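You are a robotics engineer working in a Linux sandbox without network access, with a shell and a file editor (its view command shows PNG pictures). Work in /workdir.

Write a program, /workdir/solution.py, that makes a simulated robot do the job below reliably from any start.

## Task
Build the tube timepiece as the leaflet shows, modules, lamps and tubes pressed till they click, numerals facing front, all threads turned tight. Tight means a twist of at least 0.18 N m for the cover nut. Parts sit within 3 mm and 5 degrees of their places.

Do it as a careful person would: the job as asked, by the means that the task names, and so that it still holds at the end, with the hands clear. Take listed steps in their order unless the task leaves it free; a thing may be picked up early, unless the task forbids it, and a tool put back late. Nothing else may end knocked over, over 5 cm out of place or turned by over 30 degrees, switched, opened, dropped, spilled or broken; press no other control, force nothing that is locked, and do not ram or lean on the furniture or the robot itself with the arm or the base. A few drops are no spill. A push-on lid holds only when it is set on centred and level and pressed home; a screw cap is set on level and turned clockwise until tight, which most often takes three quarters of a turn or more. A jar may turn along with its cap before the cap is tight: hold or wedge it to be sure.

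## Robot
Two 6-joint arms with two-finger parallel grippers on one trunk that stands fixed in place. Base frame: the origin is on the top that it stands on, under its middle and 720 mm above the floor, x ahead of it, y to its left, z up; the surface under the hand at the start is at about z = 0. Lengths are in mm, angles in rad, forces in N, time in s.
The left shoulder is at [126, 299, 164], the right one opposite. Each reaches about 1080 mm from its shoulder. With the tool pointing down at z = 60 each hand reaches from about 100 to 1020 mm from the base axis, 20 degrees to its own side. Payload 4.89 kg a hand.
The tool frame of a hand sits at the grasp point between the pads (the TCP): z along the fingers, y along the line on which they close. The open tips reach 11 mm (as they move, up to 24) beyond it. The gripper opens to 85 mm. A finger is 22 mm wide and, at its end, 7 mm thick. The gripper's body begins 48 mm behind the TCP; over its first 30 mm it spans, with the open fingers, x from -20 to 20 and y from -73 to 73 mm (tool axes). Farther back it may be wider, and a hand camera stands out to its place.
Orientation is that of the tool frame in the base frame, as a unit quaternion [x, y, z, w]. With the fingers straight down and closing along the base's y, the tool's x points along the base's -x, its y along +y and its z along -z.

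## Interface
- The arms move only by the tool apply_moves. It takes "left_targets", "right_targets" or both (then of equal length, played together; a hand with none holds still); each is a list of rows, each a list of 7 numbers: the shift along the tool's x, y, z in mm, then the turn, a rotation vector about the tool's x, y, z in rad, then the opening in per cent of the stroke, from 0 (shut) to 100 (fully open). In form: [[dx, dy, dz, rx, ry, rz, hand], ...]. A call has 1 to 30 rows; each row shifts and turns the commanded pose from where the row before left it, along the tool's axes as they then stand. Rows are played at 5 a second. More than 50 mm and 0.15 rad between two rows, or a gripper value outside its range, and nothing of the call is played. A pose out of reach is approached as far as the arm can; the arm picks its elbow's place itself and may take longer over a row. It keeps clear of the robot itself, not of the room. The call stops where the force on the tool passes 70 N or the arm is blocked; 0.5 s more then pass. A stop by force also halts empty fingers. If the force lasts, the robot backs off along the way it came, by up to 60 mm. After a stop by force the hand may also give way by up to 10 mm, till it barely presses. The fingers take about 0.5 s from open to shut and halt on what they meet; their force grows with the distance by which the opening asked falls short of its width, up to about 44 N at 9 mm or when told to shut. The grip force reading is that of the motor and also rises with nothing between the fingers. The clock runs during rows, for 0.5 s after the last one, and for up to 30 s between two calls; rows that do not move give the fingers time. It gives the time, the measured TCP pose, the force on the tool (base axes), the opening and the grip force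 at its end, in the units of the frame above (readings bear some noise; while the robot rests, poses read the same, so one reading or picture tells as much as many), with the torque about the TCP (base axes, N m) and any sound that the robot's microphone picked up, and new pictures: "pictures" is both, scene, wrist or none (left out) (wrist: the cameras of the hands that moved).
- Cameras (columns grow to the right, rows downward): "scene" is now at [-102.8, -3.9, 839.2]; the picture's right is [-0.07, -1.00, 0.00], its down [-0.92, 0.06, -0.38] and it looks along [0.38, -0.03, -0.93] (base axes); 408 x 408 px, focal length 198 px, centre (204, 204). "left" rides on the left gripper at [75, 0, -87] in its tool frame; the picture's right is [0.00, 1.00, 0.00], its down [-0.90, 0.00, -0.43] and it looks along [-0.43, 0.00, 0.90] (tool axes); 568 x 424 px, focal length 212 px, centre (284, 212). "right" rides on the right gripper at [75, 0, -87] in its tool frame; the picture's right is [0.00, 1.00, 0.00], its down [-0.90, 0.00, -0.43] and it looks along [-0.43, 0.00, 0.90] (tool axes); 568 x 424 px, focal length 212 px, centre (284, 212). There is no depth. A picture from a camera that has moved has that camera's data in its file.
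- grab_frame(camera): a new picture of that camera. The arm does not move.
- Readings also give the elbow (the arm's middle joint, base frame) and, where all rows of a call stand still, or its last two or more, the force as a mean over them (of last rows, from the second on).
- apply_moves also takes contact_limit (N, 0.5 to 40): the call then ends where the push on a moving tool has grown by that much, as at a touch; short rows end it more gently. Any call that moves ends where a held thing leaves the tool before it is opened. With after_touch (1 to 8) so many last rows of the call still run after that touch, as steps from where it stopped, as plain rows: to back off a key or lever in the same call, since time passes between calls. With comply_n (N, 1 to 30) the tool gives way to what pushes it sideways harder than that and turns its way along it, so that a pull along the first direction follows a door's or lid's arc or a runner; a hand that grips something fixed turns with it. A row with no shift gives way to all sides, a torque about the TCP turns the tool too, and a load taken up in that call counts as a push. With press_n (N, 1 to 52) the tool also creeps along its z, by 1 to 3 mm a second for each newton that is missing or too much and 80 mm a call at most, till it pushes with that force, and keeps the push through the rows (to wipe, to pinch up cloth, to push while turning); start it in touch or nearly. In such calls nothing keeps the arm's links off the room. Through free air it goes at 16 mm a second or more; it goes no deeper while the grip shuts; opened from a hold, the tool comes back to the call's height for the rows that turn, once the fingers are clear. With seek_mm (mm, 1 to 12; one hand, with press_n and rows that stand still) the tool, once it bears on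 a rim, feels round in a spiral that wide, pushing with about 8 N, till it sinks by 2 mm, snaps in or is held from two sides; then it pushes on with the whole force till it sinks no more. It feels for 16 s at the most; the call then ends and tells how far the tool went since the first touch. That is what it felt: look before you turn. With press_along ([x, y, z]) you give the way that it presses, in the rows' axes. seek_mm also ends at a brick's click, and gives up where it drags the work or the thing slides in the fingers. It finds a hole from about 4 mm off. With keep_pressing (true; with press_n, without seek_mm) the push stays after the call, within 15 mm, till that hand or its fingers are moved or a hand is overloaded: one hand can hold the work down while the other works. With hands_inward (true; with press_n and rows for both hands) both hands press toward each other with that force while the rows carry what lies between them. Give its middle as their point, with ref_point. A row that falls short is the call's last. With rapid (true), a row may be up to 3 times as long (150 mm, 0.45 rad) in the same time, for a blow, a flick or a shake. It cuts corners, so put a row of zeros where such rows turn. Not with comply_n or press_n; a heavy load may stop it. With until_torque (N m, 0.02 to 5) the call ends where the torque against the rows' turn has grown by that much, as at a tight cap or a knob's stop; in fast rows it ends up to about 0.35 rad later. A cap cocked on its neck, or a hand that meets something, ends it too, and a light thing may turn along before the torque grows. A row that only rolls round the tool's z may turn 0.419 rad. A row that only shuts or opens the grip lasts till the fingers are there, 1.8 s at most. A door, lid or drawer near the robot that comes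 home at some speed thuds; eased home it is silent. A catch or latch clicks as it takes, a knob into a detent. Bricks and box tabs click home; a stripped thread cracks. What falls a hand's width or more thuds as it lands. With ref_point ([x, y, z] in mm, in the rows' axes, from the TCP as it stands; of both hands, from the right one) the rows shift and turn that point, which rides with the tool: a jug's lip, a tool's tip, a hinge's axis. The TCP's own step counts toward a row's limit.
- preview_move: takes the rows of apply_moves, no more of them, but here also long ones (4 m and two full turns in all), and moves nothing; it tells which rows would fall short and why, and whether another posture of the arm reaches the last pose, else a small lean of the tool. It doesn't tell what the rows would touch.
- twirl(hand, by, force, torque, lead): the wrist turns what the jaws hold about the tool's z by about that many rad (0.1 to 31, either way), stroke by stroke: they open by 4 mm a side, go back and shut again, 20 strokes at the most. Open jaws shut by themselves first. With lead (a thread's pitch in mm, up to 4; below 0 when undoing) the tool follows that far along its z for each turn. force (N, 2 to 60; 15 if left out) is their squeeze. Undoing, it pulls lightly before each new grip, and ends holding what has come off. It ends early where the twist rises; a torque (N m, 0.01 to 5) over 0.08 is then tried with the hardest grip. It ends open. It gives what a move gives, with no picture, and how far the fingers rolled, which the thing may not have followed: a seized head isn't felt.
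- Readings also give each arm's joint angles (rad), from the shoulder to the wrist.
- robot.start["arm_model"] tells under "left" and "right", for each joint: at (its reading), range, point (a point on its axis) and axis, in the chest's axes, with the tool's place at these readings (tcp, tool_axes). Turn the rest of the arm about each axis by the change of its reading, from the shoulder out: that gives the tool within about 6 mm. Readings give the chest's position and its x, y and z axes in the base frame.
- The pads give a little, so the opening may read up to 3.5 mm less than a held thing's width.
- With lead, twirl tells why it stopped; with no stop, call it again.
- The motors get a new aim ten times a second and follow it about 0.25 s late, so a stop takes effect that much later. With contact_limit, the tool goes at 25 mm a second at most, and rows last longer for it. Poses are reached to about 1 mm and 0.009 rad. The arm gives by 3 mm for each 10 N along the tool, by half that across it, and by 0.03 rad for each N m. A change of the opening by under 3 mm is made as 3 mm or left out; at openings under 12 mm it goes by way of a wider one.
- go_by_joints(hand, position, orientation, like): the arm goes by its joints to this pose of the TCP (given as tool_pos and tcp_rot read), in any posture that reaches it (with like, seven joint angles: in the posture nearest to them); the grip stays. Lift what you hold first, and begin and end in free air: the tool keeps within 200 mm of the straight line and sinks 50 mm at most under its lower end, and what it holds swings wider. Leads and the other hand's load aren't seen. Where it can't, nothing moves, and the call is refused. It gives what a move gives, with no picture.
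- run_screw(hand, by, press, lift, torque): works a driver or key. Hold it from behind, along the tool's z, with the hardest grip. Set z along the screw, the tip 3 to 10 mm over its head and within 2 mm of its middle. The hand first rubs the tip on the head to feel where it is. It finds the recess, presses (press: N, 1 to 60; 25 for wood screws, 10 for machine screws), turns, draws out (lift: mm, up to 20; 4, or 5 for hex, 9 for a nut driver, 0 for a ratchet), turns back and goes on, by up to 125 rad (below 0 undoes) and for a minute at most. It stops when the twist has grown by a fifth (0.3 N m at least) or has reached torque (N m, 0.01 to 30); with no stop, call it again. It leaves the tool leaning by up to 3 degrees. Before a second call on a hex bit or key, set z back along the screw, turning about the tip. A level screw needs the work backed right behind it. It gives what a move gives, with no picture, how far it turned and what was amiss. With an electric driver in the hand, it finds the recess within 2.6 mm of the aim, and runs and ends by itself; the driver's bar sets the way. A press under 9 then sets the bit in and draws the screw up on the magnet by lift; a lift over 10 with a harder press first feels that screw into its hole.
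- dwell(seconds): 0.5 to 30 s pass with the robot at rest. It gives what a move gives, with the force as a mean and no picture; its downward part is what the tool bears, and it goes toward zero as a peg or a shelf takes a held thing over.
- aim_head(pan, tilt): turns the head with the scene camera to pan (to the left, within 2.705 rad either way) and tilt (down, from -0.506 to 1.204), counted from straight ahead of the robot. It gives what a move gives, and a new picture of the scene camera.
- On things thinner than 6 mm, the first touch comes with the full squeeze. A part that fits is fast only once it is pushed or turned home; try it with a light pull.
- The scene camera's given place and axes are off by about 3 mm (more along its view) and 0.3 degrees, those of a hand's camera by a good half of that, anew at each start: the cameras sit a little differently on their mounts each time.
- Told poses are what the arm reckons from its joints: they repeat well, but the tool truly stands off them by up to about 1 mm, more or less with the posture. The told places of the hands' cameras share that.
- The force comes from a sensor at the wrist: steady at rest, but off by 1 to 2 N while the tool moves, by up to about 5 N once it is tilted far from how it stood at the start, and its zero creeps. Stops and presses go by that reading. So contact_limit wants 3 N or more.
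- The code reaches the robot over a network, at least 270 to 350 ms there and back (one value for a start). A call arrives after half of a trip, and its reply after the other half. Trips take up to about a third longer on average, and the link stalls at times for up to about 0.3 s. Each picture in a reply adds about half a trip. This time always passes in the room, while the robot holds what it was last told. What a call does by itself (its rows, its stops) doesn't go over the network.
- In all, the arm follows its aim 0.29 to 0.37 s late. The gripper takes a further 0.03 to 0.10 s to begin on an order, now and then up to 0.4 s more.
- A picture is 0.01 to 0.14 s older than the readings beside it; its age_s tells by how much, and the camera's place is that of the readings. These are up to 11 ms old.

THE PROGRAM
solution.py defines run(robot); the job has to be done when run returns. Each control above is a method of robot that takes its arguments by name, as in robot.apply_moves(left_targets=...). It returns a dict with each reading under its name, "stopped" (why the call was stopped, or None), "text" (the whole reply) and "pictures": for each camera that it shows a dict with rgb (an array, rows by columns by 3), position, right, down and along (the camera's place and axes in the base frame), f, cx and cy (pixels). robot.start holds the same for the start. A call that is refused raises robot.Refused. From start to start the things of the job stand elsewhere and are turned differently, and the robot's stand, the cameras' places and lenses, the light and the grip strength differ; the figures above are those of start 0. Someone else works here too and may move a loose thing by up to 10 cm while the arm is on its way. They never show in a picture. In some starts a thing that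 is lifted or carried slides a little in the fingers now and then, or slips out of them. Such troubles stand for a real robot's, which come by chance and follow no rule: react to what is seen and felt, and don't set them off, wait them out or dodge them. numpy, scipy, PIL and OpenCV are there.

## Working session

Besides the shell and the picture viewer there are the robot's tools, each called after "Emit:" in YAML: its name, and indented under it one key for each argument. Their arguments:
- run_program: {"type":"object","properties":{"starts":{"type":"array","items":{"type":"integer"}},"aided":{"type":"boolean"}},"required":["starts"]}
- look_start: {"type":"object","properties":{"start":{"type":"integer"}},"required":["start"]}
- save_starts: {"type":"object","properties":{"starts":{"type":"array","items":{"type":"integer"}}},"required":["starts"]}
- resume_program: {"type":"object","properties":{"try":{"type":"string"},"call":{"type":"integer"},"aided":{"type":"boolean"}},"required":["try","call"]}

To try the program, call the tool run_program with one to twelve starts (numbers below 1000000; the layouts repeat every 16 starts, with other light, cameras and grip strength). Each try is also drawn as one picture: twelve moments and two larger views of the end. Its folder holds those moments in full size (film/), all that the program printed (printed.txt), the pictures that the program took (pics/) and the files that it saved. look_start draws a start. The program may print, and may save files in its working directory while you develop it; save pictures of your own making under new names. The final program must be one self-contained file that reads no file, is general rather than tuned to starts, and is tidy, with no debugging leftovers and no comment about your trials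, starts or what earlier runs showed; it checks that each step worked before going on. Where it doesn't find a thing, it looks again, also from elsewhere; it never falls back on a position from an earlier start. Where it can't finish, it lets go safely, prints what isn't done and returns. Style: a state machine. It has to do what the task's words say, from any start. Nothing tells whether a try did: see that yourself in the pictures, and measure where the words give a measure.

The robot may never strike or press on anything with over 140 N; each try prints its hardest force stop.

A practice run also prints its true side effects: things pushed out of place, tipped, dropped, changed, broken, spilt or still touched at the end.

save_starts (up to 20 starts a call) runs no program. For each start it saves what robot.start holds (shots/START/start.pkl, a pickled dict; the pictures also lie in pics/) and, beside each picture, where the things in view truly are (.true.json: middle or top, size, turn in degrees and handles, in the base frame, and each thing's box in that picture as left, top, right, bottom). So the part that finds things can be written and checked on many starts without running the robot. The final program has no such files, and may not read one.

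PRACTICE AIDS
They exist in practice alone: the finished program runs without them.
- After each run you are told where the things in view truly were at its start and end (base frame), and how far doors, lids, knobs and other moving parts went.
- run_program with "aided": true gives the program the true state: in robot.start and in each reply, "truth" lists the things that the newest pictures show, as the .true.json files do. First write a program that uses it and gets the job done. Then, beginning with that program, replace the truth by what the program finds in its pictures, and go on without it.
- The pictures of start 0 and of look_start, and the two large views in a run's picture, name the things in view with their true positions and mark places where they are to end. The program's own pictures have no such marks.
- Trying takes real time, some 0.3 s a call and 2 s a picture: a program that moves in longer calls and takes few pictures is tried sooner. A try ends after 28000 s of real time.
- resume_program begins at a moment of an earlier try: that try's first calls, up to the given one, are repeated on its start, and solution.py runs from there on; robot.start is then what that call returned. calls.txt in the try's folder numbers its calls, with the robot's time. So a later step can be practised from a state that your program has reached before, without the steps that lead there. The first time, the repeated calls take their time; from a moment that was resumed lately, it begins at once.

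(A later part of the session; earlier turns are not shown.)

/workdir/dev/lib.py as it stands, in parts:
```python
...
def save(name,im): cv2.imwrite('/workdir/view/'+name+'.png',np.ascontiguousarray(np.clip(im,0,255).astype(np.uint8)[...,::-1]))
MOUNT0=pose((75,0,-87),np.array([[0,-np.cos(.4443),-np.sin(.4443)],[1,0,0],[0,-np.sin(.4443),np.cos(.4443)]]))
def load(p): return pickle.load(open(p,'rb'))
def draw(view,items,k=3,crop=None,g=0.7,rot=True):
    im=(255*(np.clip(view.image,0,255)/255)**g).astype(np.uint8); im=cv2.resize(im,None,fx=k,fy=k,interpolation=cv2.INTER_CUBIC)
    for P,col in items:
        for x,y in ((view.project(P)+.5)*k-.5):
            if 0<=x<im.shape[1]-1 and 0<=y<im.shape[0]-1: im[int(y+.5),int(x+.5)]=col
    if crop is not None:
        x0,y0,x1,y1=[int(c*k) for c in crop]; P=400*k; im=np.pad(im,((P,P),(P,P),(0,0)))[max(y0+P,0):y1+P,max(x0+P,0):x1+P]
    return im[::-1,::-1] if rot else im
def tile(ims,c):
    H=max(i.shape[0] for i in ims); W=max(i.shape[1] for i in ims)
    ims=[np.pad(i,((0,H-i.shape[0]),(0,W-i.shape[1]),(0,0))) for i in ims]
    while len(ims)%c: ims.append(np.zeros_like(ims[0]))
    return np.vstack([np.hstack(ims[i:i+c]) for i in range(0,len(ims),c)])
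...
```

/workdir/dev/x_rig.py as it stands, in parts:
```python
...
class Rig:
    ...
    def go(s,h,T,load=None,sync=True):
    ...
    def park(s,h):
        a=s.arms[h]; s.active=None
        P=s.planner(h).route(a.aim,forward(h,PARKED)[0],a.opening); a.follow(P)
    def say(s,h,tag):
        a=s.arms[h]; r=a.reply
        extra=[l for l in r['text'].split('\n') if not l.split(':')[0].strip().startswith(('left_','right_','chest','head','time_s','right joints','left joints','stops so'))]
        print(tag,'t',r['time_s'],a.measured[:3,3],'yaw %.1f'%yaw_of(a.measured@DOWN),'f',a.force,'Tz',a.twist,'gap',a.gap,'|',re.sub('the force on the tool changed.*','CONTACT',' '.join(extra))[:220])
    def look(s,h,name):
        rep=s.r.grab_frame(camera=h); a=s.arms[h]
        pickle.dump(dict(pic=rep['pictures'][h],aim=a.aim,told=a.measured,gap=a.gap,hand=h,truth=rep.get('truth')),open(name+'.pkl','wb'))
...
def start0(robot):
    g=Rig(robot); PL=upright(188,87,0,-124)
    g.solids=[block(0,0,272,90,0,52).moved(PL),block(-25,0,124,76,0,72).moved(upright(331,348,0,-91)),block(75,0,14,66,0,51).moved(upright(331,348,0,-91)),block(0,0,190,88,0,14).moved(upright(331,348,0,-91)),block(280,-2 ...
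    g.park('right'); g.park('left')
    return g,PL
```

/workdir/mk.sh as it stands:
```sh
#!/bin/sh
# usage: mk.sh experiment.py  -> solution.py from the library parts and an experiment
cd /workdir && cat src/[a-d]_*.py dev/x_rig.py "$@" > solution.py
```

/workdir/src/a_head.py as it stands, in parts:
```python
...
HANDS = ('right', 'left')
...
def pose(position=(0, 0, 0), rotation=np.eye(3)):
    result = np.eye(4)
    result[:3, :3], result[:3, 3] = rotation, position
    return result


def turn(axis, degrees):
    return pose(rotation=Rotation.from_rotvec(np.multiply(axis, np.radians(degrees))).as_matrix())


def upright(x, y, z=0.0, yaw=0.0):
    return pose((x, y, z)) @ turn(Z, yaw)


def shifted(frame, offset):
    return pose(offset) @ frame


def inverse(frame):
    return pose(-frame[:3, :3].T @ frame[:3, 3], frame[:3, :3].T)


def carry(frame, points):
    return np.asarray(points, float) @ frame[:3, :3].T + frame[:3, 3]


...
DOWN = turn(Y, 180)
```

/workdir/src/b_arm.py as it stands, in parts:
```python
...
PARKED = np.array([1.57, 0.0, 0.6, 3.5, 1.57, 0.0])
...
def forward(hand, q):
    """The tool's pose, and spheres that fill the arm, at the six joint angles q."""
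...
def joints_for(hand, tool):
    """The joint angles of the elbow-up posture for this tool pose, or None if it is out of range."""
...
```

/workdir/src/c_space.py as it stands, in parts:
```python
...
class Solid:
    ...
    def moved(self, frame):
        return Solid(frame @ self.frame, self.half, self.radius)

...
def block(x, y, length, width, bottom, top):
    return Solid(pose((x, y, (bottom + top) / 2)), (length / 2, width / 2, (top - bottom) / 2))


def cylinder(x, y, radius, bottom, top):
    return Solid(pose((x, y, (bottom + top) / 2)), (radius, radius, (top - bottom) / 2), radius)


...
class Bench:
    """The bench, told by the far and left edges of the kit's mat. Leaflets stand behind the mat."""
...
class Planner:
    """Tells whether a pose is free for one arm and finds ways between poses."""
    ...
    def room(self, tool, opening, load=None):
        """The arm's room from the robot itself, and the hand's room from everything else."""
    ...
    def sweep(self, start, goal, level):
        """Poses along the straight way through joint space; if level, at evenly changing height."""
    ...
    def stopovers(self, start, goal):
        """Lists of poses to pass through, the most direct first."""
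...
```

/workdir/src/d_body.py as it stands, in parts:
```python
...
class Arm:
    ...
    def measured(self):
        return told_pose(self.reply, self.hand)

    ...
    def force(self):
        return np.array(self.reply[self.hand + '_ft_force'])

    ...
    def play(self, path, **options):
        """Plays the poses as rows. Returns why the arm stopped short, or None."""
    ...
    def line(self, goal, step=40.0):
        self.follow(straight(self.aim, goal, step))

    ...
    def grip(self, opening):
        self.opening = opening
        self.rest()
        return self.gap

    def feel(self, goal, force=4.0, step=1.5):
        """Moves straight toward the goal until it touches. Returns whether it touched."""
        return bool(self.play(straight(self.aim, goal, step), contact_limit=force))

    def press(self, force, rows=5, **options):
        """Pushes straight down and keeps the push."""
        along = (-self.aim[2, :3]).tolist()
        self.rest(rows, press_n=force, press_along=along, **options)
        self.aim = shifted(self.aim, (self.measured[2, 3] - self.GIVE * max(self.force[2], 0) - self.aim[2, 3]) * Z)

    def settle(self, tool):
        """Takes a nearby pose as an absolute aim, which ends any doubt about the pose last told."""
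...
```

```bash
cd /workdir && cat > dev/gfit.py <<'E'
from lib import *
def gfit(views, model, P0, prior, reaches=(5,3,2,1.5,1.25,1.25), verbose=True):
    """views: list of (View(with blockers), tool pose, hand). model(P, eye)->(edges, solids). P includes 'x','y','yaw' + mount params"""
    names=list(P0); p=np.array([P0[n] for n in names],float); p0=p.copy(); sp=np.array([prior.get(n,2.0) for n in names])
    f0=[v.focal for v,_,_ in views]
    def setup(pv):
        P=dict(zip(names,pv)); F=upright(P['x'],P['y'],P.get('z',0),P['yaw'])
        cams=[]
        for (v,T,h),f in zip(views,f0):
            M=MOUNT0@nudge(np.array([P.get(h[0]+k,0) for k in ('mx','my','mz','ma','mb','mc')]))
            cams.append((T@M,f*(1+P.get(h[0]+'f',0)/100)))
        return P,F,cams
    for reach in reaches:
        P,F,cams=setup(p); data=[]
        for (v,T,h),(C,f) in zip(views,cams):
            v.frame=C; v.focal=f
            eye=carry(inverse(F),C[:3,3]); E,S=model(P,eye,None)
            ok=v.shows(carry(F,E[:,:3]),[s.moved(F) for s in S])
            found,nrm,st=v.match(E[ok],inverse(C)@F,reach)
            data.append((eye,ok,found,nrm,st))
        cnt=[len(d[1]) for d in data]
        def res(pv):
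            P,F,cams=setup(pv); out=[]
            for (v,T,h),(C,f),(eye,ok,found,nrm,st) in zip(views,cams,data):
                E,_=model(P,eye,None); v.focal=f
                out.append(((v.pixels(carry(inverse(C)@F,E[ok,:3]))-found)*nrm).sum(1))
            return np.concatenate(out)
        st=np.concatenate([d[4] for d in data])
        r=res(p); J=np.column_stack([(res(p+0.01*np.eye(len(p))[i])-r)/0.01 for i in range(len(p))])
        d=np.zeros(len(p))
        for tol in (reach/2,reach/3,reach/4,reach/4):
            rr=r+J@d; w=st/(1+(rr/tol)**2)/0.5**2
            N=J.T@(J*w[:,None])+np.diag(sp**-2.)
            d=-np.linalg.solve(N,J.T@(w*r)+(p-p0)/sp**2)
        p=p+d
    r=res(p); sd=np.sqrt(np.diag(np.linalg.inv(N)))
    P,F,cams=setup(p)
    for (v,T,h),(C,f) in zip(views,cams): v.frame=C; v.focal=f
    if verbose:
        print('med |r|',np.median(np.abs(r[st>.5])),'inl',np.mean((np.abs(r)<.7)&(st>.25)))
        print('  '.join('%s=%.2f(%.2f)'%(n,a,b) for n,a,b in zip(names,p,sd)))
    return P,F
def mkview(path,M=MOUNT0):
    d=load(path); pic=d['pic']
    if 'aim' in d: T=d['aim']; h=d['hand']; gap=d['gap']
    else:
        h='right' if int(path[-6:-4])<17 else 'left'; gap=85
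        T=camera_pose(pic)@inverse(pose((75.35,-.37,-87.3),MOUNT0[:3,:3]) if h=='right' else MOUNT0)
    return View(pic,T@M,[s.moved(T) for s in hand_solids(gap)]),T,h
def overlay(v,F,model,P,k=3,crop=None,**kw):
    E,S=model(P,carry(inverse(F),v.eye),None); W=carry(F,E[:,:3]); ok=v.shows(W,[s.moved(F) for s in S])
    return draw(v,[(W[ok],(255,255,0))],k,crop,**kw)
def circ(x,y,z,r,tint,n=24,a=0,b=360):
    an=np.radians(a+(b-a)*(np.arange(n)+.5)/n); out=np.column_stack([np.cos(an),np.sin(an),0*an])
    return outline((x,y,z)+r*out,np.cross(Z,out),out,tint)
def seg(a,b,out,tint,n=12):
    a,b=np.array(a,float),np.array(b,float); s=((np.arange(n)+1)/(n+1))[:,None]
    return outline(a+s*(b-a),(b-a)/np.linalg.norm(b-a),out,tint)
def rect(x0,x1,y0,y1,z,tint,nx=12,ny=8):
    return np.vstack([seg((x0,y0,z),(x1,y0,z),-Y,tint,nx),seg((x0,y1,z),(x1,y1,z),Y,tint,nx),seg((x0,y0,z),(x0,y1,z),-X,tint,ny),seg((x1,y0,z),(x1,y1,z),X,tint,ny)])
def flk(eye,x,y,r,z0,z1,tint,n=8):
    half=np.degrees(np.arccos(min(r/np.hypot(eye[0]-x,eye[1]-y),1))); L=[]
    for a in np.radians(bearing(eye,x,y)+np.array([half,-half])):
        o=np.array([np.cos(a),np.sin(a),0]); L.append(seg((x,y,z0)+r*o,(x,y,z1)+r*o,o,tint,n))
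    return np.vstack(L)
def nearc(eye,x,y,z,r,tint,n=10,span=70): b=bearing(eye,x,y); return circ(x,y,z,r,tint,n,b-span,b+span)
def farc(eye,x,y,z,r,tint,n=10,span=70): b=bearing(eye,x,y)+180; return circ(x,y,z,r,tint,n,b-span,b+span)
E
cat > dev/g1.py <<'E'
from gfit import *
GREEN=np.array([-.8,.8,0])
def model(P,eye,_):
    E=[];S=[block(0,0,270,88,0,P['bz']-2)]
    E.append(rect(-P['bl'],P['bl'],-P['bw'],P['bw'],P['bz'],GREEN,60,20))
    for u in (-88,-62,-13,13,62,88):
        u=np.sign(u)*P['t%d'%abs(u)]
        E+= [farc(eye,u,P['v'],P['sz'],P['sr'],LIGHTER,12),nearc(eye,u,P['v'],P['bz'],P['sr'],LIGHTER,12),circ(u,P['v'],P['sz'],P['hr'],DARKER,10,-50,230)]
        S.append(cylinder(u,P['v'],P['sr']-.3,P['bz'],P['sz']))
    for u in (-P['lu'],P['lu']):
        E+= [farc(eye,u,P['v'],P['lz'],P['lr'],LIGHTER,8),nearc(eye,u,P['v'],P['bz'],P['lr'],LIGHTER,8),circ(u,P['v'],P['lz'],P['lh'],DARKER,10)]
        S.append(cylinder(u,P['v'],P['lr']-.3,P['bz'],P['lz']))
    for u in (-P['su'],P['su']):
        E+=[flk(eye,u,P['v'],P['str'],P['bz']+8,49,ANY,6)]
        S.append(cylinder(u,P['v'],2.7,P['bz'],51))
    for k,t in zip('rbp',((1,-.7,0),(0,-.4,.8),(.5,-.7,.5))):
        E.append(rect(P[k+'u']-P[k+'l'],P[k+'u']+P[k+'l'],P['pv']-P['pw'],P['pv']+P['pw'],P['pz'],np.array(t),16,10))
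        S.append(block(P[k+'u'],25,P[k+'l']*2-16,12,P['bz'],P['bz']+8))
    return np.vstack(E),S
if __name__=='__main__':
  P0=dict(x=188,y=87,yaw=-124,bz=28,bl=131,bw=40,t88=88,t62=62,t13=13,v=-18,sz=35,sr=11.3,hr=3.9,lu=37.5,lz=35,lr=7,lh=2.35,su=120,str=3,ru=-75,bu=0,pu=70,rl=27,bl_=0,pl=20,pv=25,pw=14,pz=28)
  P0['bl']=131
  def m2(P,eye,_):
      Q=dict(P); 
      return model(Q,eye,_)
  import gfit as G
  files=[f'/workdir/runs/023_start0/{n}.pkl' for n in ('stud0','stud1','back','top')]+['/workdir/runs/010_start0/cal%02d.pkl'%k for k in range(17)]
  V=[mkview(f) for f in files]
  for k in ('mx','my','mz','ma','mb','mc','f'): P0['r'+k]=0
  P,F=gfit(V,model,P0,dict(bz=5,sz=5,lz=5,pz=5,rma=.5,rmb=.5,rmc=.5,rf=1))
  save('a',tile([overlay(V[i][0],F,model,P,3,(80,60,500,330)) for i in (0,2,3,5)],1))
E
cd dev && sed -i "s/for k,t in zip('rbp'/for k,t in zip('rcp'/; s/bu=0,pu=70,rl=27,bl_=0/cu=0,pu=70,rl=27,cl=24/" g1.py && time python3 g1.py
```

```text
med |r| 0.21156511270518105 inl 0.895529197080292
x=188.91(0.01)  y=87.24(0.01)  yaw=-124.10(0.01)  bz=27.40(0.04)  bl=131.23(0.03)  bw=40.19(0.01)  t88=88.13(0.03)  t62=62.07(0.02)  t13=13.01(0.02)  v=-19.14(0.02)  sz=36.96(0.04)  sr=11.17(0.01)  hr=3.58(0.02)  lu=37.57(0.03)  lz=36.13(0.05)  lr=7.21(0.03)  lh=2.13(0.03)  su=120.06(0.04)  str=3.05(0.02)  ru=-75.12(0.03)  cu=-0.01(0.03)  pu=70.11(0.03)  rl=27.41(0.03)  cl=24.55(0.02)  pl=20.34(0.02)  pv=23.80(0.02)  pw=14.39(0.01)  pz=27.73(0.03)  rmx=0.22(0.03)  rmy=-1.77(0.04)  rmz=3.13(0.08)  rma=0.06(0.01)  rmb=-0.16(0.01)  rmc=0.19(0.01)  rf=-0.34(0.05)
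real	0m8.326s
user	0m8.962s
sys	0m0.212s
```

View /workdir/view/a.png

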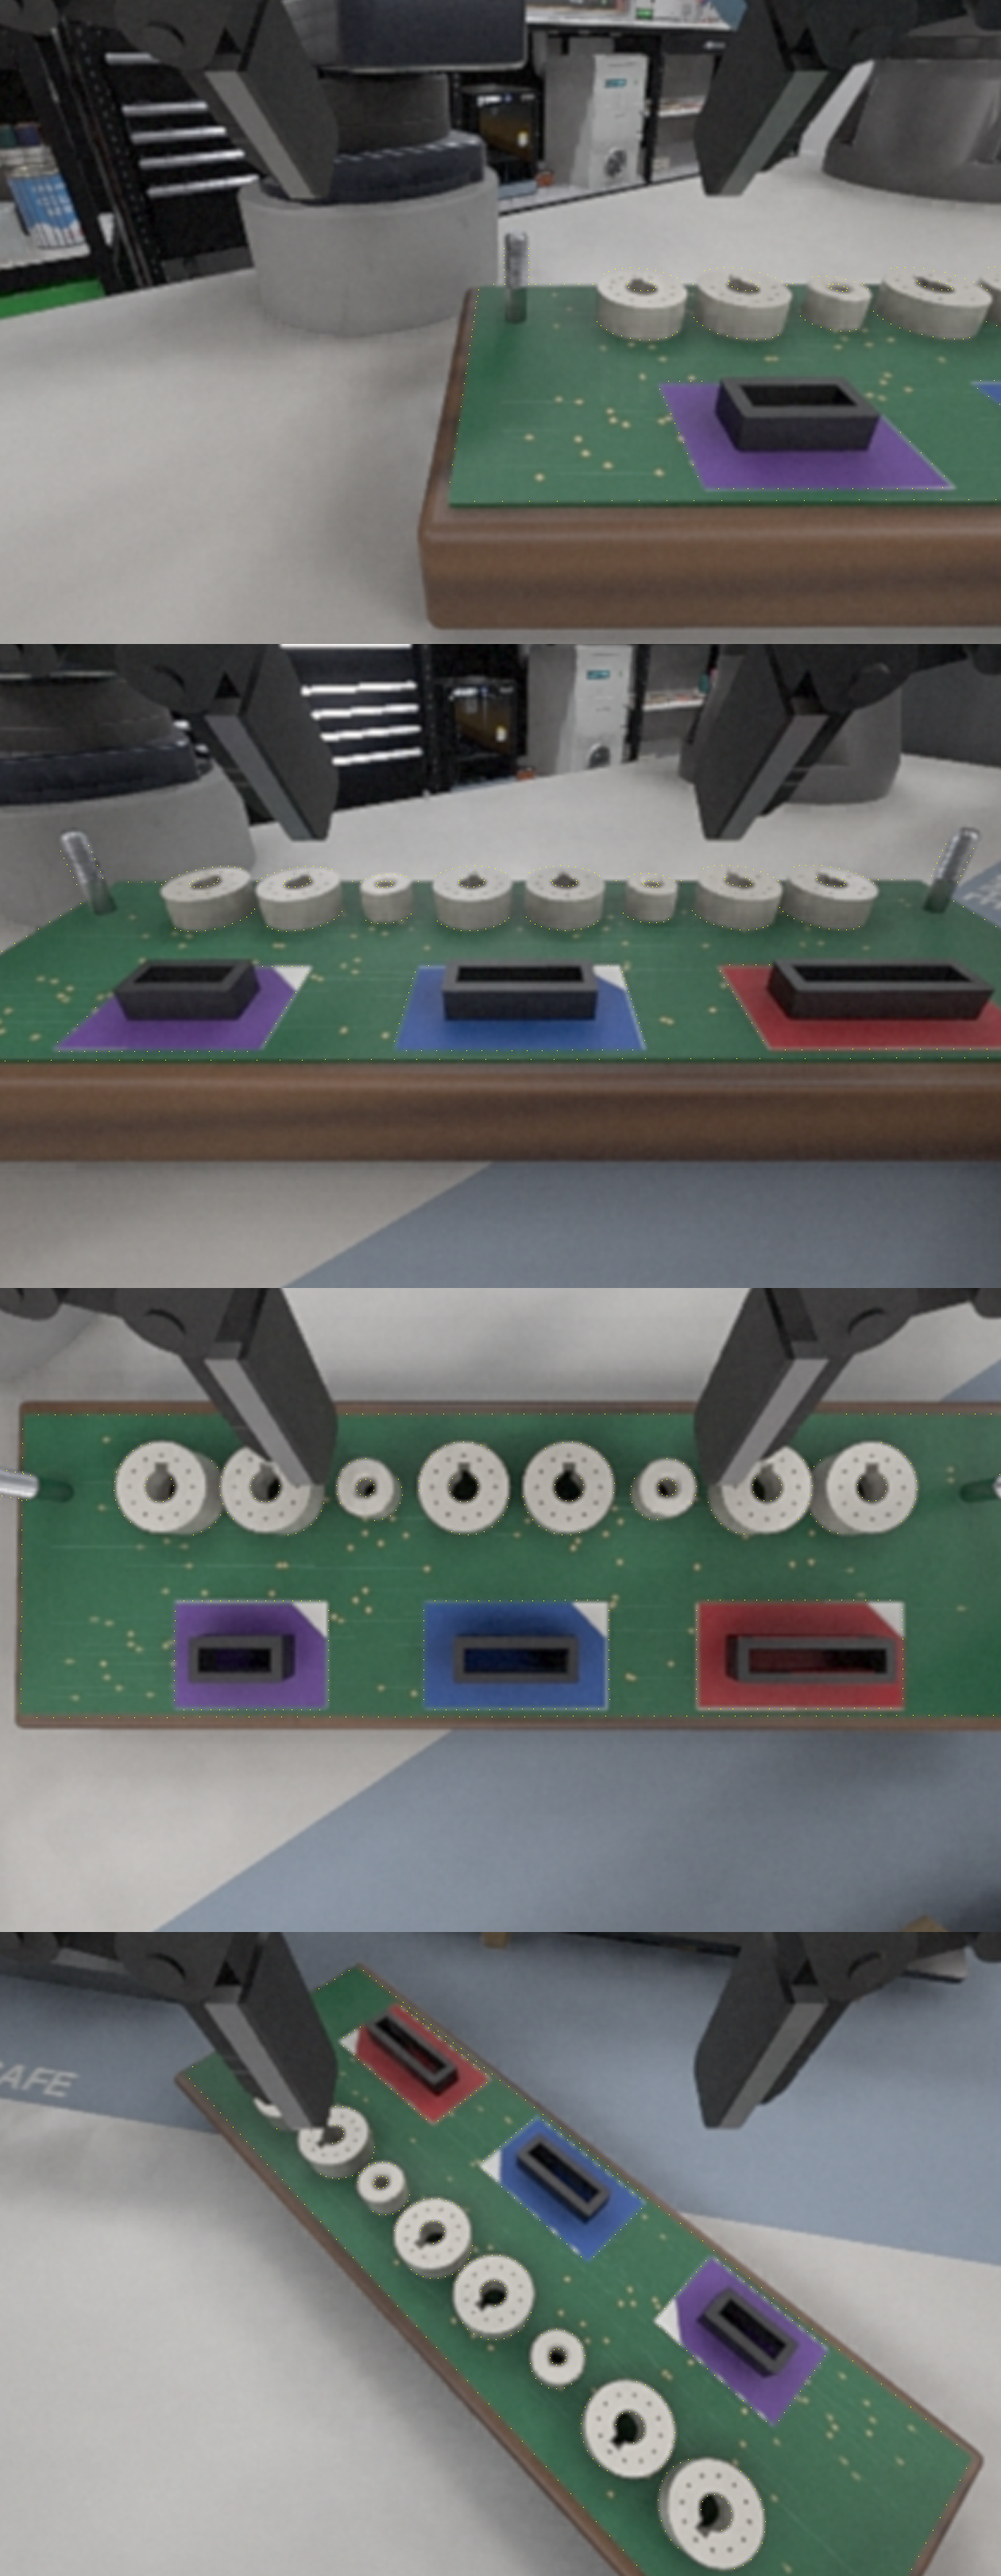

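```bash
cd /workdir/dev && cat > g2.py <<'E'
from gfit import *
from g1 import model
P0=dict(x=188,y=87,yaw=-124,bz=27.4,bl=131.2,bw=40.2,t88=88.1,t62=62.07,t13=13,v=-19.14,sz=36.96,sr=11.17,hr=3.58,lu=37.57,lz=36.1,lr=7.2,lh=2.13,su=120,str=3,ru=-75.1,cu=0,pu=70.1,rl=27.4,cl=24.5,pl=20.3,pv=23.8,pw=14.4,pz=27.7)
pri={k:0.01 for k in P0 if k not in('x','y','yaw')}
V=[mkview('/workdir/runs/010_start0/cal%02d.pkl'%k) for k in range(17,29)]
for k in ('mx','my','mz','ma','mb','mc','f'): P0['l'+k]=0
P,F=gfit(V,model,P0,dict(pri,lma=.5,lmb=.5,lmc=.5,lf=1))
E
python3 g2.py
cat > e20.py <<'E'
def run(robot):
    g,PL=start0(robot); h='right'; a=g.arms[h]
    PL=upright(188.9,87.24,0,-124.1); V0=-19.14
    def tool(p,yaw): return upright(*p,yaw)@DOWN
    def pick_round(x,y,z,op,yaws,tag):
        a.grip(op); g.go(h,tool((x,y,130),yaws[0])); a.line(tool((x,y,z),yaws[0]),20); a.grip(0); g.say(h,tag)
        a.grip(op); a.line(tool((x,y,z),yaws[1])); a.grip(0); g.say(h,tag); a.line(tool((x,y,130),yaws[1]))
    g.solids=g.solids[:4]
    for k,((x,y),su) in enumerate((((312,-278),120),((289,-324),-120))):
        pick_round(x,y,27,26,(20,110),'sp')
        yaw=170 if su>0 else 56
        p=carry(PL,(su,V0,130)); g.go(h,tool(p,yaw)); T=a.aim; print('off',p-T[:3,3])
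        a.line(shifted(T,(83-130)*Z)); g.look(h,'spo%d'%k)
        a.feel(shifted(T,(50-130)*Z)); g.say(h,'ins')
        if a.measured[2,3]>60: a.press(8,seek_mm=4); g.say(h,'seek')
        a.grip(24); a.line(T); g.look(h,'spd%d'%k)
    T=tool((374,40,130),88); a.grip(55); g.go(h,T); g.look(h,'cova'); a.line(shifted(T,(32-130)*Z),20); a.grip(0); g.say(h,'cov'); g.look(h,'covb'); a.line(T); g.look(h,'covc')
    p=carry(PL,(0,V0,130)); g.go(h,tool(p,56)); T=a.aim; print('off',p-T[:3,3])
    a.line(shifted(T,(77-130)*Z)); g.look(h,'covd')
    a.feel(shifted(T,(55-130)*Z),step=1); g.say(h,'cov ins')
    if a.measured[2,3]>63: a.press(8,seek_mm=4); g.say(h,'seek')
    g.look(h,'cove'); a.grip(48); a.line(T); a.grip(85); g.look(h,'covf')
    for k,((x,y),su) in enumerate((((310,-215),120),((242,-156),-120))):
        pick_round(x,y,27,42,(20,110),'nut')
        yaw=170 if su>0 else 56
        p=carry(PL,(su,V0,130)); g.go(h,tool(p,yaw)); T=a.aim; print('off',p-T[:3,3])
        a.line(shifted(T,(83-130)*Z)); g.look(h,'no%d'%k)
        a.feel(shifted(T,(68-130)*Z),step=1); g.say(h,'nut ins')
        a.press(6); g.say(h,'press')
        if k==0:
            for i in range(4):
                a.reply=robot.twirl(hand=h,by=(1.5,6,20,20)[i],force=15,torque=0.3,lead=1.0); g.say(h,'twirl'); print(a.reply['text'][:600],a.joints)
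                if a.reply['stopped']: break
            a.aim=a.measured; a.opening=36
        else:
            for i in range(14):
                stop=a.play([a.aim@turn(Z,20*j) for j in range(1,10)],press_n=4,until_torque=0.25); g.say(h,'turn %d'%i)
                a.aim=shifted(a.aim,(a.measured[2,3]-a.aim[2,3])*Z)
                a.grip(34)
                if stop: break
                a.play([a.aim@turn(Z,-20*j) for j in range(1,10)]); a.settle(tool((*T[:2,3],a.aim[2,3]),yaw)); a.grip(0); g.say(h,'regrip')
        a.line(shifted(a.aim,60*Z)); g.look(h,'nd%d'%k)
    g.park(h)
E
cd .. && ./mk.sh dev/e20.py
```

```text
med |r| 0.20342135915846138 inl 0.950787100718325
x=187.99(0.01)  y=88.10(0.08)  yaw=-125.10(0.36)  bz=27.41(0.01)  bl=131.20(0.01)  bw=40.20(0.01)  t88=88.10(0.01)  t62=62.07(0.01)  t13=13.00(0.01)  v=-19.13(0.01)  sz=36.95(0.01)  sr=11.14(0.01)  hr=3.60(0.01)  lu=37.57(0.01)  lz=36.10(0.01)  lr=7.20(0.01)  lh=2.14(0.01)  su=120.00(0.01)  str=3.00(0.01)  ru=-75.10(0.01)  cu=-0.00(0.01)  pu=70.10(0.01)  rl=27.40(0.01)  cl=24.50(0.01)  pl=20.30(0.01)  pv=23.81(0.01)  pw=14.38(0.01)  pz=27.70(0.01)  lmx=0.49(0.47)  lmy=-1.45(0.05)  lmz=1.26(0.11)  lma=-0.23(0.02)  lmb=-0.57(0.15)  lmc=1.00(0.32)  lf=0.00(0.07)
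```

Emit:
run_program:
  starts: [0]

```text
start 0: the program crashed; ended at 82 s after 27 calls; force stops 0; side effects: none; picture: runs/025_start0/film.png
truly, at the start (base frame, mm): clock plinth middle [188.0, 87.0, 26.0], turned -124.0 degrees; cover spacer middle [312.0, -278.0, 6.0], turned 169.0 degrees; clock cover middle [374.0, 40.0, 14.0], turned -92.0 degrees; controller module middle [405.0, -255.0, 16.0], turned -92.0 degrees; timekeeper module middle [408.0, -178.0, 16.0], turned -92.0 degrees; cover nut middle [310.0, -215.0, 8.0], turned 75.0 degrees; digit tube middle [307.0, 423.0, 39.0], turned -91.0 degrees; digit tube middle [359.0, 422.0, 39.0], turned -56.0 degrees; digit tube middle [306.0, 373.0, 39.0], turned -111.0 degrees; digit tube middle [358.0, 372.0, 39.0], turned -81.0 degrees; digit tube middle [305.0, 323.0, 39.0], turned -131.0 degrees; digit tube middle [357.0, 322.0, 39.0], turned -76.0 degrees; dot lamp middle [304.0, 273.0, 29.0], turned -91.0 degrees; dot lamp middle [356.0, 272.0, 29.0], turned -91.0 degrees; leaflet middle [539.0, -50.0, 133.0], turned -90.0 degrees; cover rest middle [374.0, 40.0, 6.0], turned -92.0 degrees
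truly, at the end (base frame, mm): clock plinth middle [188.0, 87.0, 26.0], turned -124.0 degrees; cover spacer middle [246.0, -204.0, 6.0], turned 167.0 degrees; cover spacer middle [289.0, -324.0, 6.0], turned -17.0 degrees; clock cover middle [374.0, 40.0, 14.0], turned -92.0 degrees; supply module middle [257.0, -478.0, 10.0], turned 91.0 degrees; controller module middle [405.0, -255.0, 16.0], turned -92.0 degrees; timekeeper module middle [408.0, -178.0, 16.0], turned -92.0 degrees; cover nut middle [242.0, -156.0, 8.0], turned -41.0 degrees; cover nut middle [310.0, -215.0, 8.0], turned 75.0 degrees; digit tube middle [307.0, 423.0, 39.0], turned -91.0 degrees; digit tube middle [359.0, 422.0, 39.0], turned -56.0 degrees; digit tube middle [306.0, 373.0, 39.0], turned -111.0 degrees; digit tube middle [358.0, 372.0, 39.0], turned -81.0 degrees; digit tube middle [305.0, 323.0, 39.0], turned -131.0 degrees; digit tube middle [357.0, 322.0, 39.0], turned -76.0 degrees; dot lamp middle [304.0, 273.0, 29.0], turned -91.0 degrees
sp t 34.6 [ 311.7 -278.2   26.6] yaw 20.0 f [ 0.1 -0.3  0.4] Tz 0.0 gap 0.0 | 
sp t 40.8 [ 311.7 -278.    26.2] yaw 110.2 f [ 0.1 -0.5 -0.2] Tz 0.01 gap 0.0 | 
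off [-0.23 -0.4   0.  ]
ins t 51.1 [106.1  -1.4  76.4] yaw 170.0 f [ 0.2 -0.1  0.1] Tz 0.0 gap 0.0 | stopped in row 7 (right hand): CONTACT
seek t 68.7 [107.5   1.2  76.1] yaw 170.0 f [-3.3 -0.9  6.4] Tz -0.01 gap 0.0 | the right tool went since the first touch: [1.5, 2.2, -0.1]
Traceback (most recent call last):
  File "solution.py", line 497, in run
    pick_round(x,y,27,26,(20,110),'sp')
    ~~~~~~~~~~^^^^^^^^^^^^^^^^^^^^^^^^^
  File "solution.py", line 493, in pick_round
    a.grip(op); g.go(h,tool((x,y,130),yaws[0])); a.line(tool((x,y,z),yaws[0]),20); a.grip(0); g.say(h,tag)
                ~~~~^^^^^^^^^^^^^^^^^^^^^^^^^^^
  File "solution.py", line 465, in go
    a.follow(P)
    ~~~~~~~~^^^
  File "solution.py", line 410, in follow
    raise Trouble(f'the {self.hand} arm stopped short: {stop or "it was held back"}')
<run_path>.Trouble: the right arm stopped short: it was held back
```

View /workdir/runs/025_start0/film.png

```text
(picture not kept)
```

```bash
cd /workdir && cat runs/025_start0/calls.txt | cut -c1-260
```

```text
1 7.0 s apply_moves
2 8.5 s apply_moves
3 15.6 s apply_moves
4 18.6 s apply_moves
5 20.2 s apply_moves
6 27.3 s apply_moves
7 29.5 s apply_moves
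8 30.7 s go_by_joints
9 32.9 s apply_moves
10 34.6 s apply_moves
11 35.9 s apply_moves
12 39.4 s apply_moves
13 40.8 s apply_moves
14 42.4 s apply_moves
15 45.6 s apply_moves
16 46.8 s go_by_joints
17 48.2 s apply_moves
18 48.7 s grab_frame
19 51.1 s apply_moves
20 68.7 s apply_moves
21 70.5 s apply_moves
22 72.0 s apply_moves
23 72.3 s grab_frame
24 74.3 s apply_moves
25 79.3 s apply_moves
26 80.5 s apply_moves
27 81.7 s apply_moves
```

```bash
cd /workdir && python3 - <<'E'
s=open('src/d_body.py').read()
s=s.replace("""        self.aim = shifted(self.aim, (self.measured[2, 3] - self.GIVE * max(self.force[2], 0) - self.aim[2, 3]) * Z)
""","""        drift = self.measured[:3, 3] - self.GIVE * max(self.force[2], 0) * Z - self.aim[:3, 3]
        self.aim = shifted(self.aim, drift if 'seek_mm' in options else drift * Z)
""")
open('src/d_body.py','w').write(s)
s=open('dev/e20.py').read()
s=s.replace("""    def pick_round(x,y,z,op,yaws,tag):
        a.grip(op); g.go(h,tool((x,y,130),yaws[0])); a.line(tool((x,y,z),yaws[0]),20); a.grip(0); g.say(h,tag)
        a.grip(op);""","""    def where(name,x,y):
        rep=robot.grab_frame(camera=h); tr=rep['truth']; tr=tr['things'] if isinstance(tr,dict) else tr
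        c=[t['centre'] for t in tr if t['name']==name and t['centre'][2]<20]
        return min(c,key=lambda c:np.hypot(c[0]-x,c[1]-y))[:2]
    def pick_round(x,y,z,op,yaws,tag):
        for _ in range(4):
            a.grip(op); g.go(h,tool((x,y,130),yaws[0])); x2,y2=where({'sp':'cover spacer','nut':'cover nut'}[tag],x,y)
            if np.hypot(x2-x,y2-y)>2: x,y=x2,y2; print('moved',x,y); continue
            a.line(tool((x,y,z),yaws[0]),20); a.grip(0); g.say(h,tag)
            if a.gap>5: break
            a.grip(op); a.line(tool((x,y,130),yaws[0]))
        a.grip(op);""")
s=s.replace("(((312,-278),120),((289,-324),-120))","(((289,-324),120),((312,-278),-120))")
open('dev/e20.py','w').write(s)
E
./mk.sh dev/e20.py
```

```text
(no output)
```

Emit:
run_program:
  starts: [0]
  aided: true

```text
start 0: the program crashed; ended at 35 s after 12 calls; force stops 0; side effects: none; picture: runs/026_start0/film.png
truly, at the start (base frame, mm): clock plinth middle [188.0, 87.0, 26.0], turned -124.0 degrees; cover spacer middle [312.0, -278.0, 6.0], turned 169.0 degrees; clock cover middle [374.0, 40.0, 14.0], turned -92.0 degrees; controller module middle [405.0, -255.0, 16.0], turned -92.0 degrees; timekeeper module middle [408.0, -178.0, 16.0], turned -92.0 degrees; cover nut middle [310.0, -215.0, 8.0], turned 75.0 degrees; digit tube middle [307.0, 423.0, 39.0], turned -91.0 degrees; digit tube middle [359.0, 422.0, 39.0], turned -56.0 degrees; digit tube middle [306.0, 373.0, 39.0], turned -111.0 degrees; digit tube middle [358.0, 372.0, 39.0], turned -81.0 degrees; digit tube middle [305.0, 323.0, 39.0], turned -131.0 degrees; digit tube middle [357.0, 322.0, 39.0], turned -76.0 degrees; dot lamp middle [304.0, 273.0, 29.0], turned -91.0 degrees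; dot lamp middle [356.0, 272.0, 29.0], turned -91.0 degrees; leaflet middle [539.0, -50.0, 133.0], turned -90.0 degrees; cover rest middle [374.0, 40.0, 6.0], turned -92.0 degrees
truly, at the end (base frame, mm): clock plinth middle [188.0, 87.0, 26.0], turned -124.0 degrees; cover spacer middle [289.0, -324.0, 6.0], turned -17.0 degrees; clock cover middle [374.0, 40.0, 14.0], turned -92.0 degrees; supply module middle [257.0, -478.0, 10.0], turned 91.0 degrees; controller module middle [405.0, -255.0, 16.0], turned -92.0 degrees; timekeeper module middle [408.0, -178.0, 16.0], turned -92.0 degrees; cover nut middle [242.0, -156.0, 8.0], turned -41.0 degrees; cover nut middle [310.0, -215.0, 8.0], turned 75.0 degrees; digit tube middle [307.0, 423.0, 39.0], turned -91.0 degrees; digit tube middle [359.0, 422.0, 39.0], turned -56.0 degrees; digit tube middle [306.0, 373.0, 39.0], turned -111.0 degrees; digit tube middle [358.0, 372.0, 39.0], turned -81.0 degrees; digit tube middle [305.0, 323.0, 39.0], turned -131.0 degrees; digit tube middle [357.0, 322.0, 39.0], turned -76.0 degrees; dot lamp middle [304.0, 273.0, 29.0], turned -91.0 degrees; dot lamp middle [356.0, 272.0, 29.0], turned -91.0 degrees
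Traceback (most recent call last):
  File "solution.py", line 507, in run
    pick_round(x,y,27,26,(20,110),'sp')
    ~~~~~~~~~~^^^^^^^^^^^^^^^^^^^^^^^^^
  File "solution.py", line 501, in pick_round
    a.line(tool((x,y,z),yaws[0]),20); a.grip(0); g.say(h,tag)
    ~~~~~~^^^^^^^^^^^^^^^^^^^^^^^^^^
  File "solution.py", line 413, in line
    self.follow(straight(self.aim, goal, step))
    ~~~~~~~~~~~^^^^^^^^^^^^^^^^^^^^^^^^^^^^^^^^
  File "solution.py", line 410, in follow
    raise Trouble(f'the {self.hand} arm stopped short: {stop or "it was held back"}')
<run_path>.Trouble: the right arm stopped short: it was held back
```

```bash
cd /workdir && python3 - <<'E'
s=open('dev/e20.py').read()
s=s.replace("h='right'; a=g.arms[h]","h='left'; a=g.arms[h]").replace("PL=upright(188.9,87.24,0,-124.1)","PL=upright(187.99,88.1,0,-124.1)")
open('dev/e20.py','w').write(s)
E
cat > /tmp/t.py <<'E'
import sys; sys.path.insert(0,'/workdir/dev')
from lib import *
PL=upright(188,88,0,-124.1)
for h in HANDS:
  pl=Planner(h,PARKED,Bench(438,469),[])
  for name,p in dict(s1=(289,-324,27),s2=(312,-278,27),s3=(246,-204,27),n1=(310,-215,27),n2=(242,-156,27),cov=(374,40,32),up=carry(PL,(120,-19,56)),um=carry(PL,(-120,-19,56)),mid=carry(PL,(0,-19,60))).items():
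    print(h,name,[y for y in range(-180,180,15) if min(pl.room(upright(*p,y)@DOWN,30))>0])
E
python3 /tmp/t.py
```

```text
right s1 []
right s2 [-165, -150, -135, -120, -105, -90, -75, -60, -45, -30, -15, 0, 15, 30, 45, 60, 75, 90, 105, 120, 135, 150, 165]
right s3 [-180, -150, -135, -120, -105, -90, -75, -60, -45, -30, -15, 0, 15, 30, 45, 60, 75, 90, 105, 120, 135, 150, 165]
right n1 [-180, -150, -135, -120, -105, -90, -75, -60, -45, -30, -15, 0, 15, 30, 45, 60, 75, 90, 105, 120, 135, 150, 165]
right n2 [-180, -165, -135, -120, -105, -90, -75, -60, -45, -30, -15, 0, 15, 30, 45, 60, 75, 90, 105, 120, 135, 150, 165]
right cov [-180, -165, -150, -120, -105, -90, -75, -60, -45, -30, -15, 0, 15, 30, 45, 60, 75, 90, 105, 120, 135, 150, 165]
right up [-180, -165, -150, -135, -75, -60, -45, -30, -15, 0, 15, 30, 45, 60, 105, 120, 135, 150, 165]
right um [-180, -165, -150, -135, -105, -90, -75, -60, -45, -30, -15, 0, 15, 30, 45, 60, 75, 90, 105, 120, 135, 150, 165]
right mid [-180, -165, -150, -135, -105, -90, -75, -60, -45, -30, -15, 0, 15, 30, 45, 60, 75, 90, 105, 120, 135, 150, 165]
left s1 [-180, -165, -150, -135, -120, -105, -90, -75, -60, -45, -30, -15, 0, 15, 30, 45, 60, 75, 90, 105, 135, 150, 165]
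left s2 [-180, -165, -150, -135, -120, -105, -90, -75, -60, -45, -30, -15, 0, 15, 30, 45, 60, 75, 90, 105, 135, 150, 165]
left s3 [-180, -165, -150, -135, -120, -105, -90, -75, -60, -45, -30, -15, 0, 15, 30, 45, 60, 75, 90, 105, 135, 150, 165]
left n1 [-180, -165, -150, -135, -120, -105, -90, -75, -60, -45, -30, -15, 0, 15, 30, 45, 60, 75, 90, 105, 135, 150, 165]
left n2 [-180, -165, -150, -135, -120, -105, -90, -75, -60, -45, -30, -15, 0, 15, 30, 45, 60, 75, 90, 105, 135, 150, 165]
left cov [-180, -165, -150, -135, -120, -105, -90, -75, -60, -45, -30, -15, 0, 15, 30, 45, 60, 75, 90, 105, 120, 135, 165]
left up [-180, -165, -150, -135, -120, -75, -60, -45, -30, -15, 0, 15, 30, 45, 60, 105, 135, 150, 165]
left um [-180, -165, -150, -135, -120, -105, -90, -75, -60, -45, -30, -15, 0, 15, 30, 45, 60, 75, 90, 105, 120, 135]
left mid [-180, -165, -150, -135, -120, -105, -90, -75, -60, -45, -30, -15, 0, 15, 30, 45, 60, 75, 90, 105, 120, 150, 165]
```

```bash
cd /workdir && sed -i 's/yaw=170 if su>0 else 56/yaw=40 if su>0 else 56/; s/(20,110)/(-70,20)/g; s/a.aim@turn(Z,20\*j) for j in range(1,10)/a.aim@turn(Z,20*j) for j in range(1,8)/; s/a.aim@turn(Z,-20\*j) for j in range(1,10)/a.aim@turn(Z,-20*j) for j in range(1,8)/' dev/e20.py && sed -i 's/(((310,-215),120),((242,-156),-120))/(((310,-215),-120),((242,-156),120))/; s/yaw=40 if su>0 else 56/yaw=60 if su>0 else 30/' dev/e20.py && ./mk.sh dev/e20.py
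```

```text
(no output)
```

Emit:
run_program:
  starts: [0]
  aided: true

```text
start 0: the program crashed; ended at 20 s after 5 calls; force stops 0; side effects: none; picture: runs/027_start0/film.png
truly, at the start (base frame, mm): clock plinth middle [188.0, 87.0, 26.0], turned -124.0 degrees; cover spacer middle [312.0, -278.0, 6.0], turned 169.0 degrees; clock cover middle [374.0, 40.0, 14.0], turned -92.0 degrees; controller module middle [405.0, -255.0, 16.0], turned -92.0 degrees; timekeeper module middle [408.0, -178.0, 16.0], turned -92.0 degrees; cover nut middle [310.0, -215.0, 8.0], turned 75.0 degrees; digit tube middle [307.0, 423.0, 39.0], turned -91.0 degrees; digit tube middle [359.0, 422.0, 39.0], turned -56.0 degrees; digit tube middle [306.0, 373.0, 39.0], turned -111.0 degrees; digit tube middle [358.0, 372.0, 39.0], turned -81.0 degrees; digit tube middle [305.0, 323.0, 39.0], turned -131.0 degrees; digit tube middle [357.0, 322.0, 39.0], turned -76.0 degrees; dot lamp middle [304.0, 273.0, 29.0], turned -91.0 degrees; dot lamp middle [356.0, 272.0, 29.0], turned -91.0 degrees; leaflet middle [539.0, -50.0, 133.0], turned -90.0 degrees; cover rest middle [374.0, 40.0, 6.0], turned -92.0 degrees
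truly, at the end (base frame, mm): clock plinth middle [188.0, 87.0, 26.0], turned -124.0 degrees; clock cover middle [374.0, 40.0, 14.0], turned -92.0 degrees; supply module middle [257.0, -478.0, 10.0], turned 91.0 degrees; controller module middle [405.0, -255.0, 16.0], turned -92.0 degrees; timekeeper module middle [408.0, -178.0, 16.0], turned -92.0 degrees; digit tube middle [307.0, 423.0, 39.0], turned -91.0 degrees; digit tube middle [359.0, 422.0, 39.0], turned -56.0 degrees; digit tube middle [306.0, 373.0, 39.0], turned -111.0 degrees; digit tube middle [358.0, 372.0, 39.0], turned -81.0 degrees; digit tube middle [305.0, 323.0, 39.0], turned -131.0 degrees; digit tube middle [357.0, 322.0, 39.0], turned -76.0 degrees; dot lamp middle [304.0, 273.0, 29.0], turned -91.0 degrees; dot lamp middle [356.0, 272.0, 29.0], turned -91.0 degrees
Traceback (most recent call last):
  File "solution.py", line 507, in run
    pick_round(x,y,27,26,(-70,20),'sp')
    ~~~~~~~~~~^^^^^^^^^^^^^^^^^^^^^^^^^
  File "solution.py", line 499, in pick_round
    a.grip(op); g.go(h,tool((x,y,130),yaws[0])); x2,y2=where({'sp':'cover spacer','nut':'cover nut'}[tag],x,y)
                ~~~~^^^^^^^^^^^^^^^^^^^^^^^^^^^
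  File "solution.py", line 465, in go
    if P is None: raise Trouble('no route %s %s'%(T[:3,3],s.planner(h).room(T,a.opening)))
                  ^^^^^^^^^^^^^^^^^^^^^^^^^^^^^^^^^^^^^^^^^^^^^^^^^^^^^^^^^^^^^^^^^^^^^^^^
<run_path>.Trouble: no route [ 289. -324.  130.] (np.float64(54.376599299283356), np.float64(105.9912287450431))
```

```bash
cd /workdir && cat > /tmp/t.py <<'E'
import sys,time; sys.path.insert(0,'/workdir/dev')
from lib import *
pl=Planner('left',PARKED,Bench(438,469),[])
a=forward('left',PARKED)[0]; b=upright(289,-324,130,-70)@DOWN
print(joints_for('left',a),joints_for('left',b),a[:3,3],pl.room(a,26))
for stops in pl.stopovers(a,b):
    stops=[a,*stops,b]; out=[]
    for p,q in zip(stops,stops[1:]):
        leg=pl.sweep(p,q,max(p[2,3],q[2,3])<400)
        out.append(None if leg is None else np.min([pl.room(t,26) for t in leg],0).round())
    print(out)
t=time.time()
for _ in range(200): pl.room(b,26)
print((time.time()-t)/200)
E
python3 /tmp/t.py
```

```text
[ 1.57 -0.    0.6   3.5   1.57  0.  ] [ 1.1   0.75  1.09  1.84  1.57 -0.12] [ -74.05  237.75 1171.43] (np.float64(46.412080275871546), np.float64(109.0))
[array([-93., -99.])]
[array([ 46., 109.]), array([-93., -99.]), array([ 54., 106.])]
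[array([ 46., 109.]), array([-97., -99.]), array([ 54., 106.])]
[array([ 46., 109.]), array([-101.,  -99.]), array([ 54., 106.])]
[array([-93., -99.]), array([-57., -99.]), array([ 54., 106.])]
[array([ 46., 109.]), array([-44., -99.]), array([ 54., 106.])]
[array([-93., -99.]), array([-58., -99.]), array([ 54., 106.])]
[array([ 46., 109.]), array([-93., -99.]), array([-58., -99.]), array([ 54., 107.]), array([ 54., 106.])]
[array([-93., -99.]), array([-27., -99.]), array([ 54., 106.])]
[array([ 46., 109.]), array([-54., -99.]), array([ 54., 106.])]
[array([-93., -99.]), array([-10., 109.]), array([ 54., 106.])]
[array([ 46., 109.]), array([-93., -99.]), array([-10., 109.]), array([ 54., 107.]), array([ 54., 106.])]
[array([-94., -99.]), array([-49., -99.]), array([ 54., 106.])]
[array([ 46., 109.]), array([-15., 109.]), array([ 54., 106.])]
[array([-94., -99.]), array([-23., -99.]), array([ 54., 106.])]
[array([ 46., 109.]), array([-94., -99.]), array([-23., -99.]), array([ 54., 107.]), array([ 54., 106.])]
[array([-93., -99.]), array([-79., -99.]), array([ 54., 106.])]
[array([ 46., 109.]), array([ -3., 109.]), array([ 54., 106.])]
[array([-93., -99.]), array([-39., -99.]), array([ 54., 106.])]
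[array([ 46., 109.]), array([-93., -99.]), array([-39., -99.]), array([ 54., 107.]), array([ 54., 106.])]
0.00031760096549987793
```

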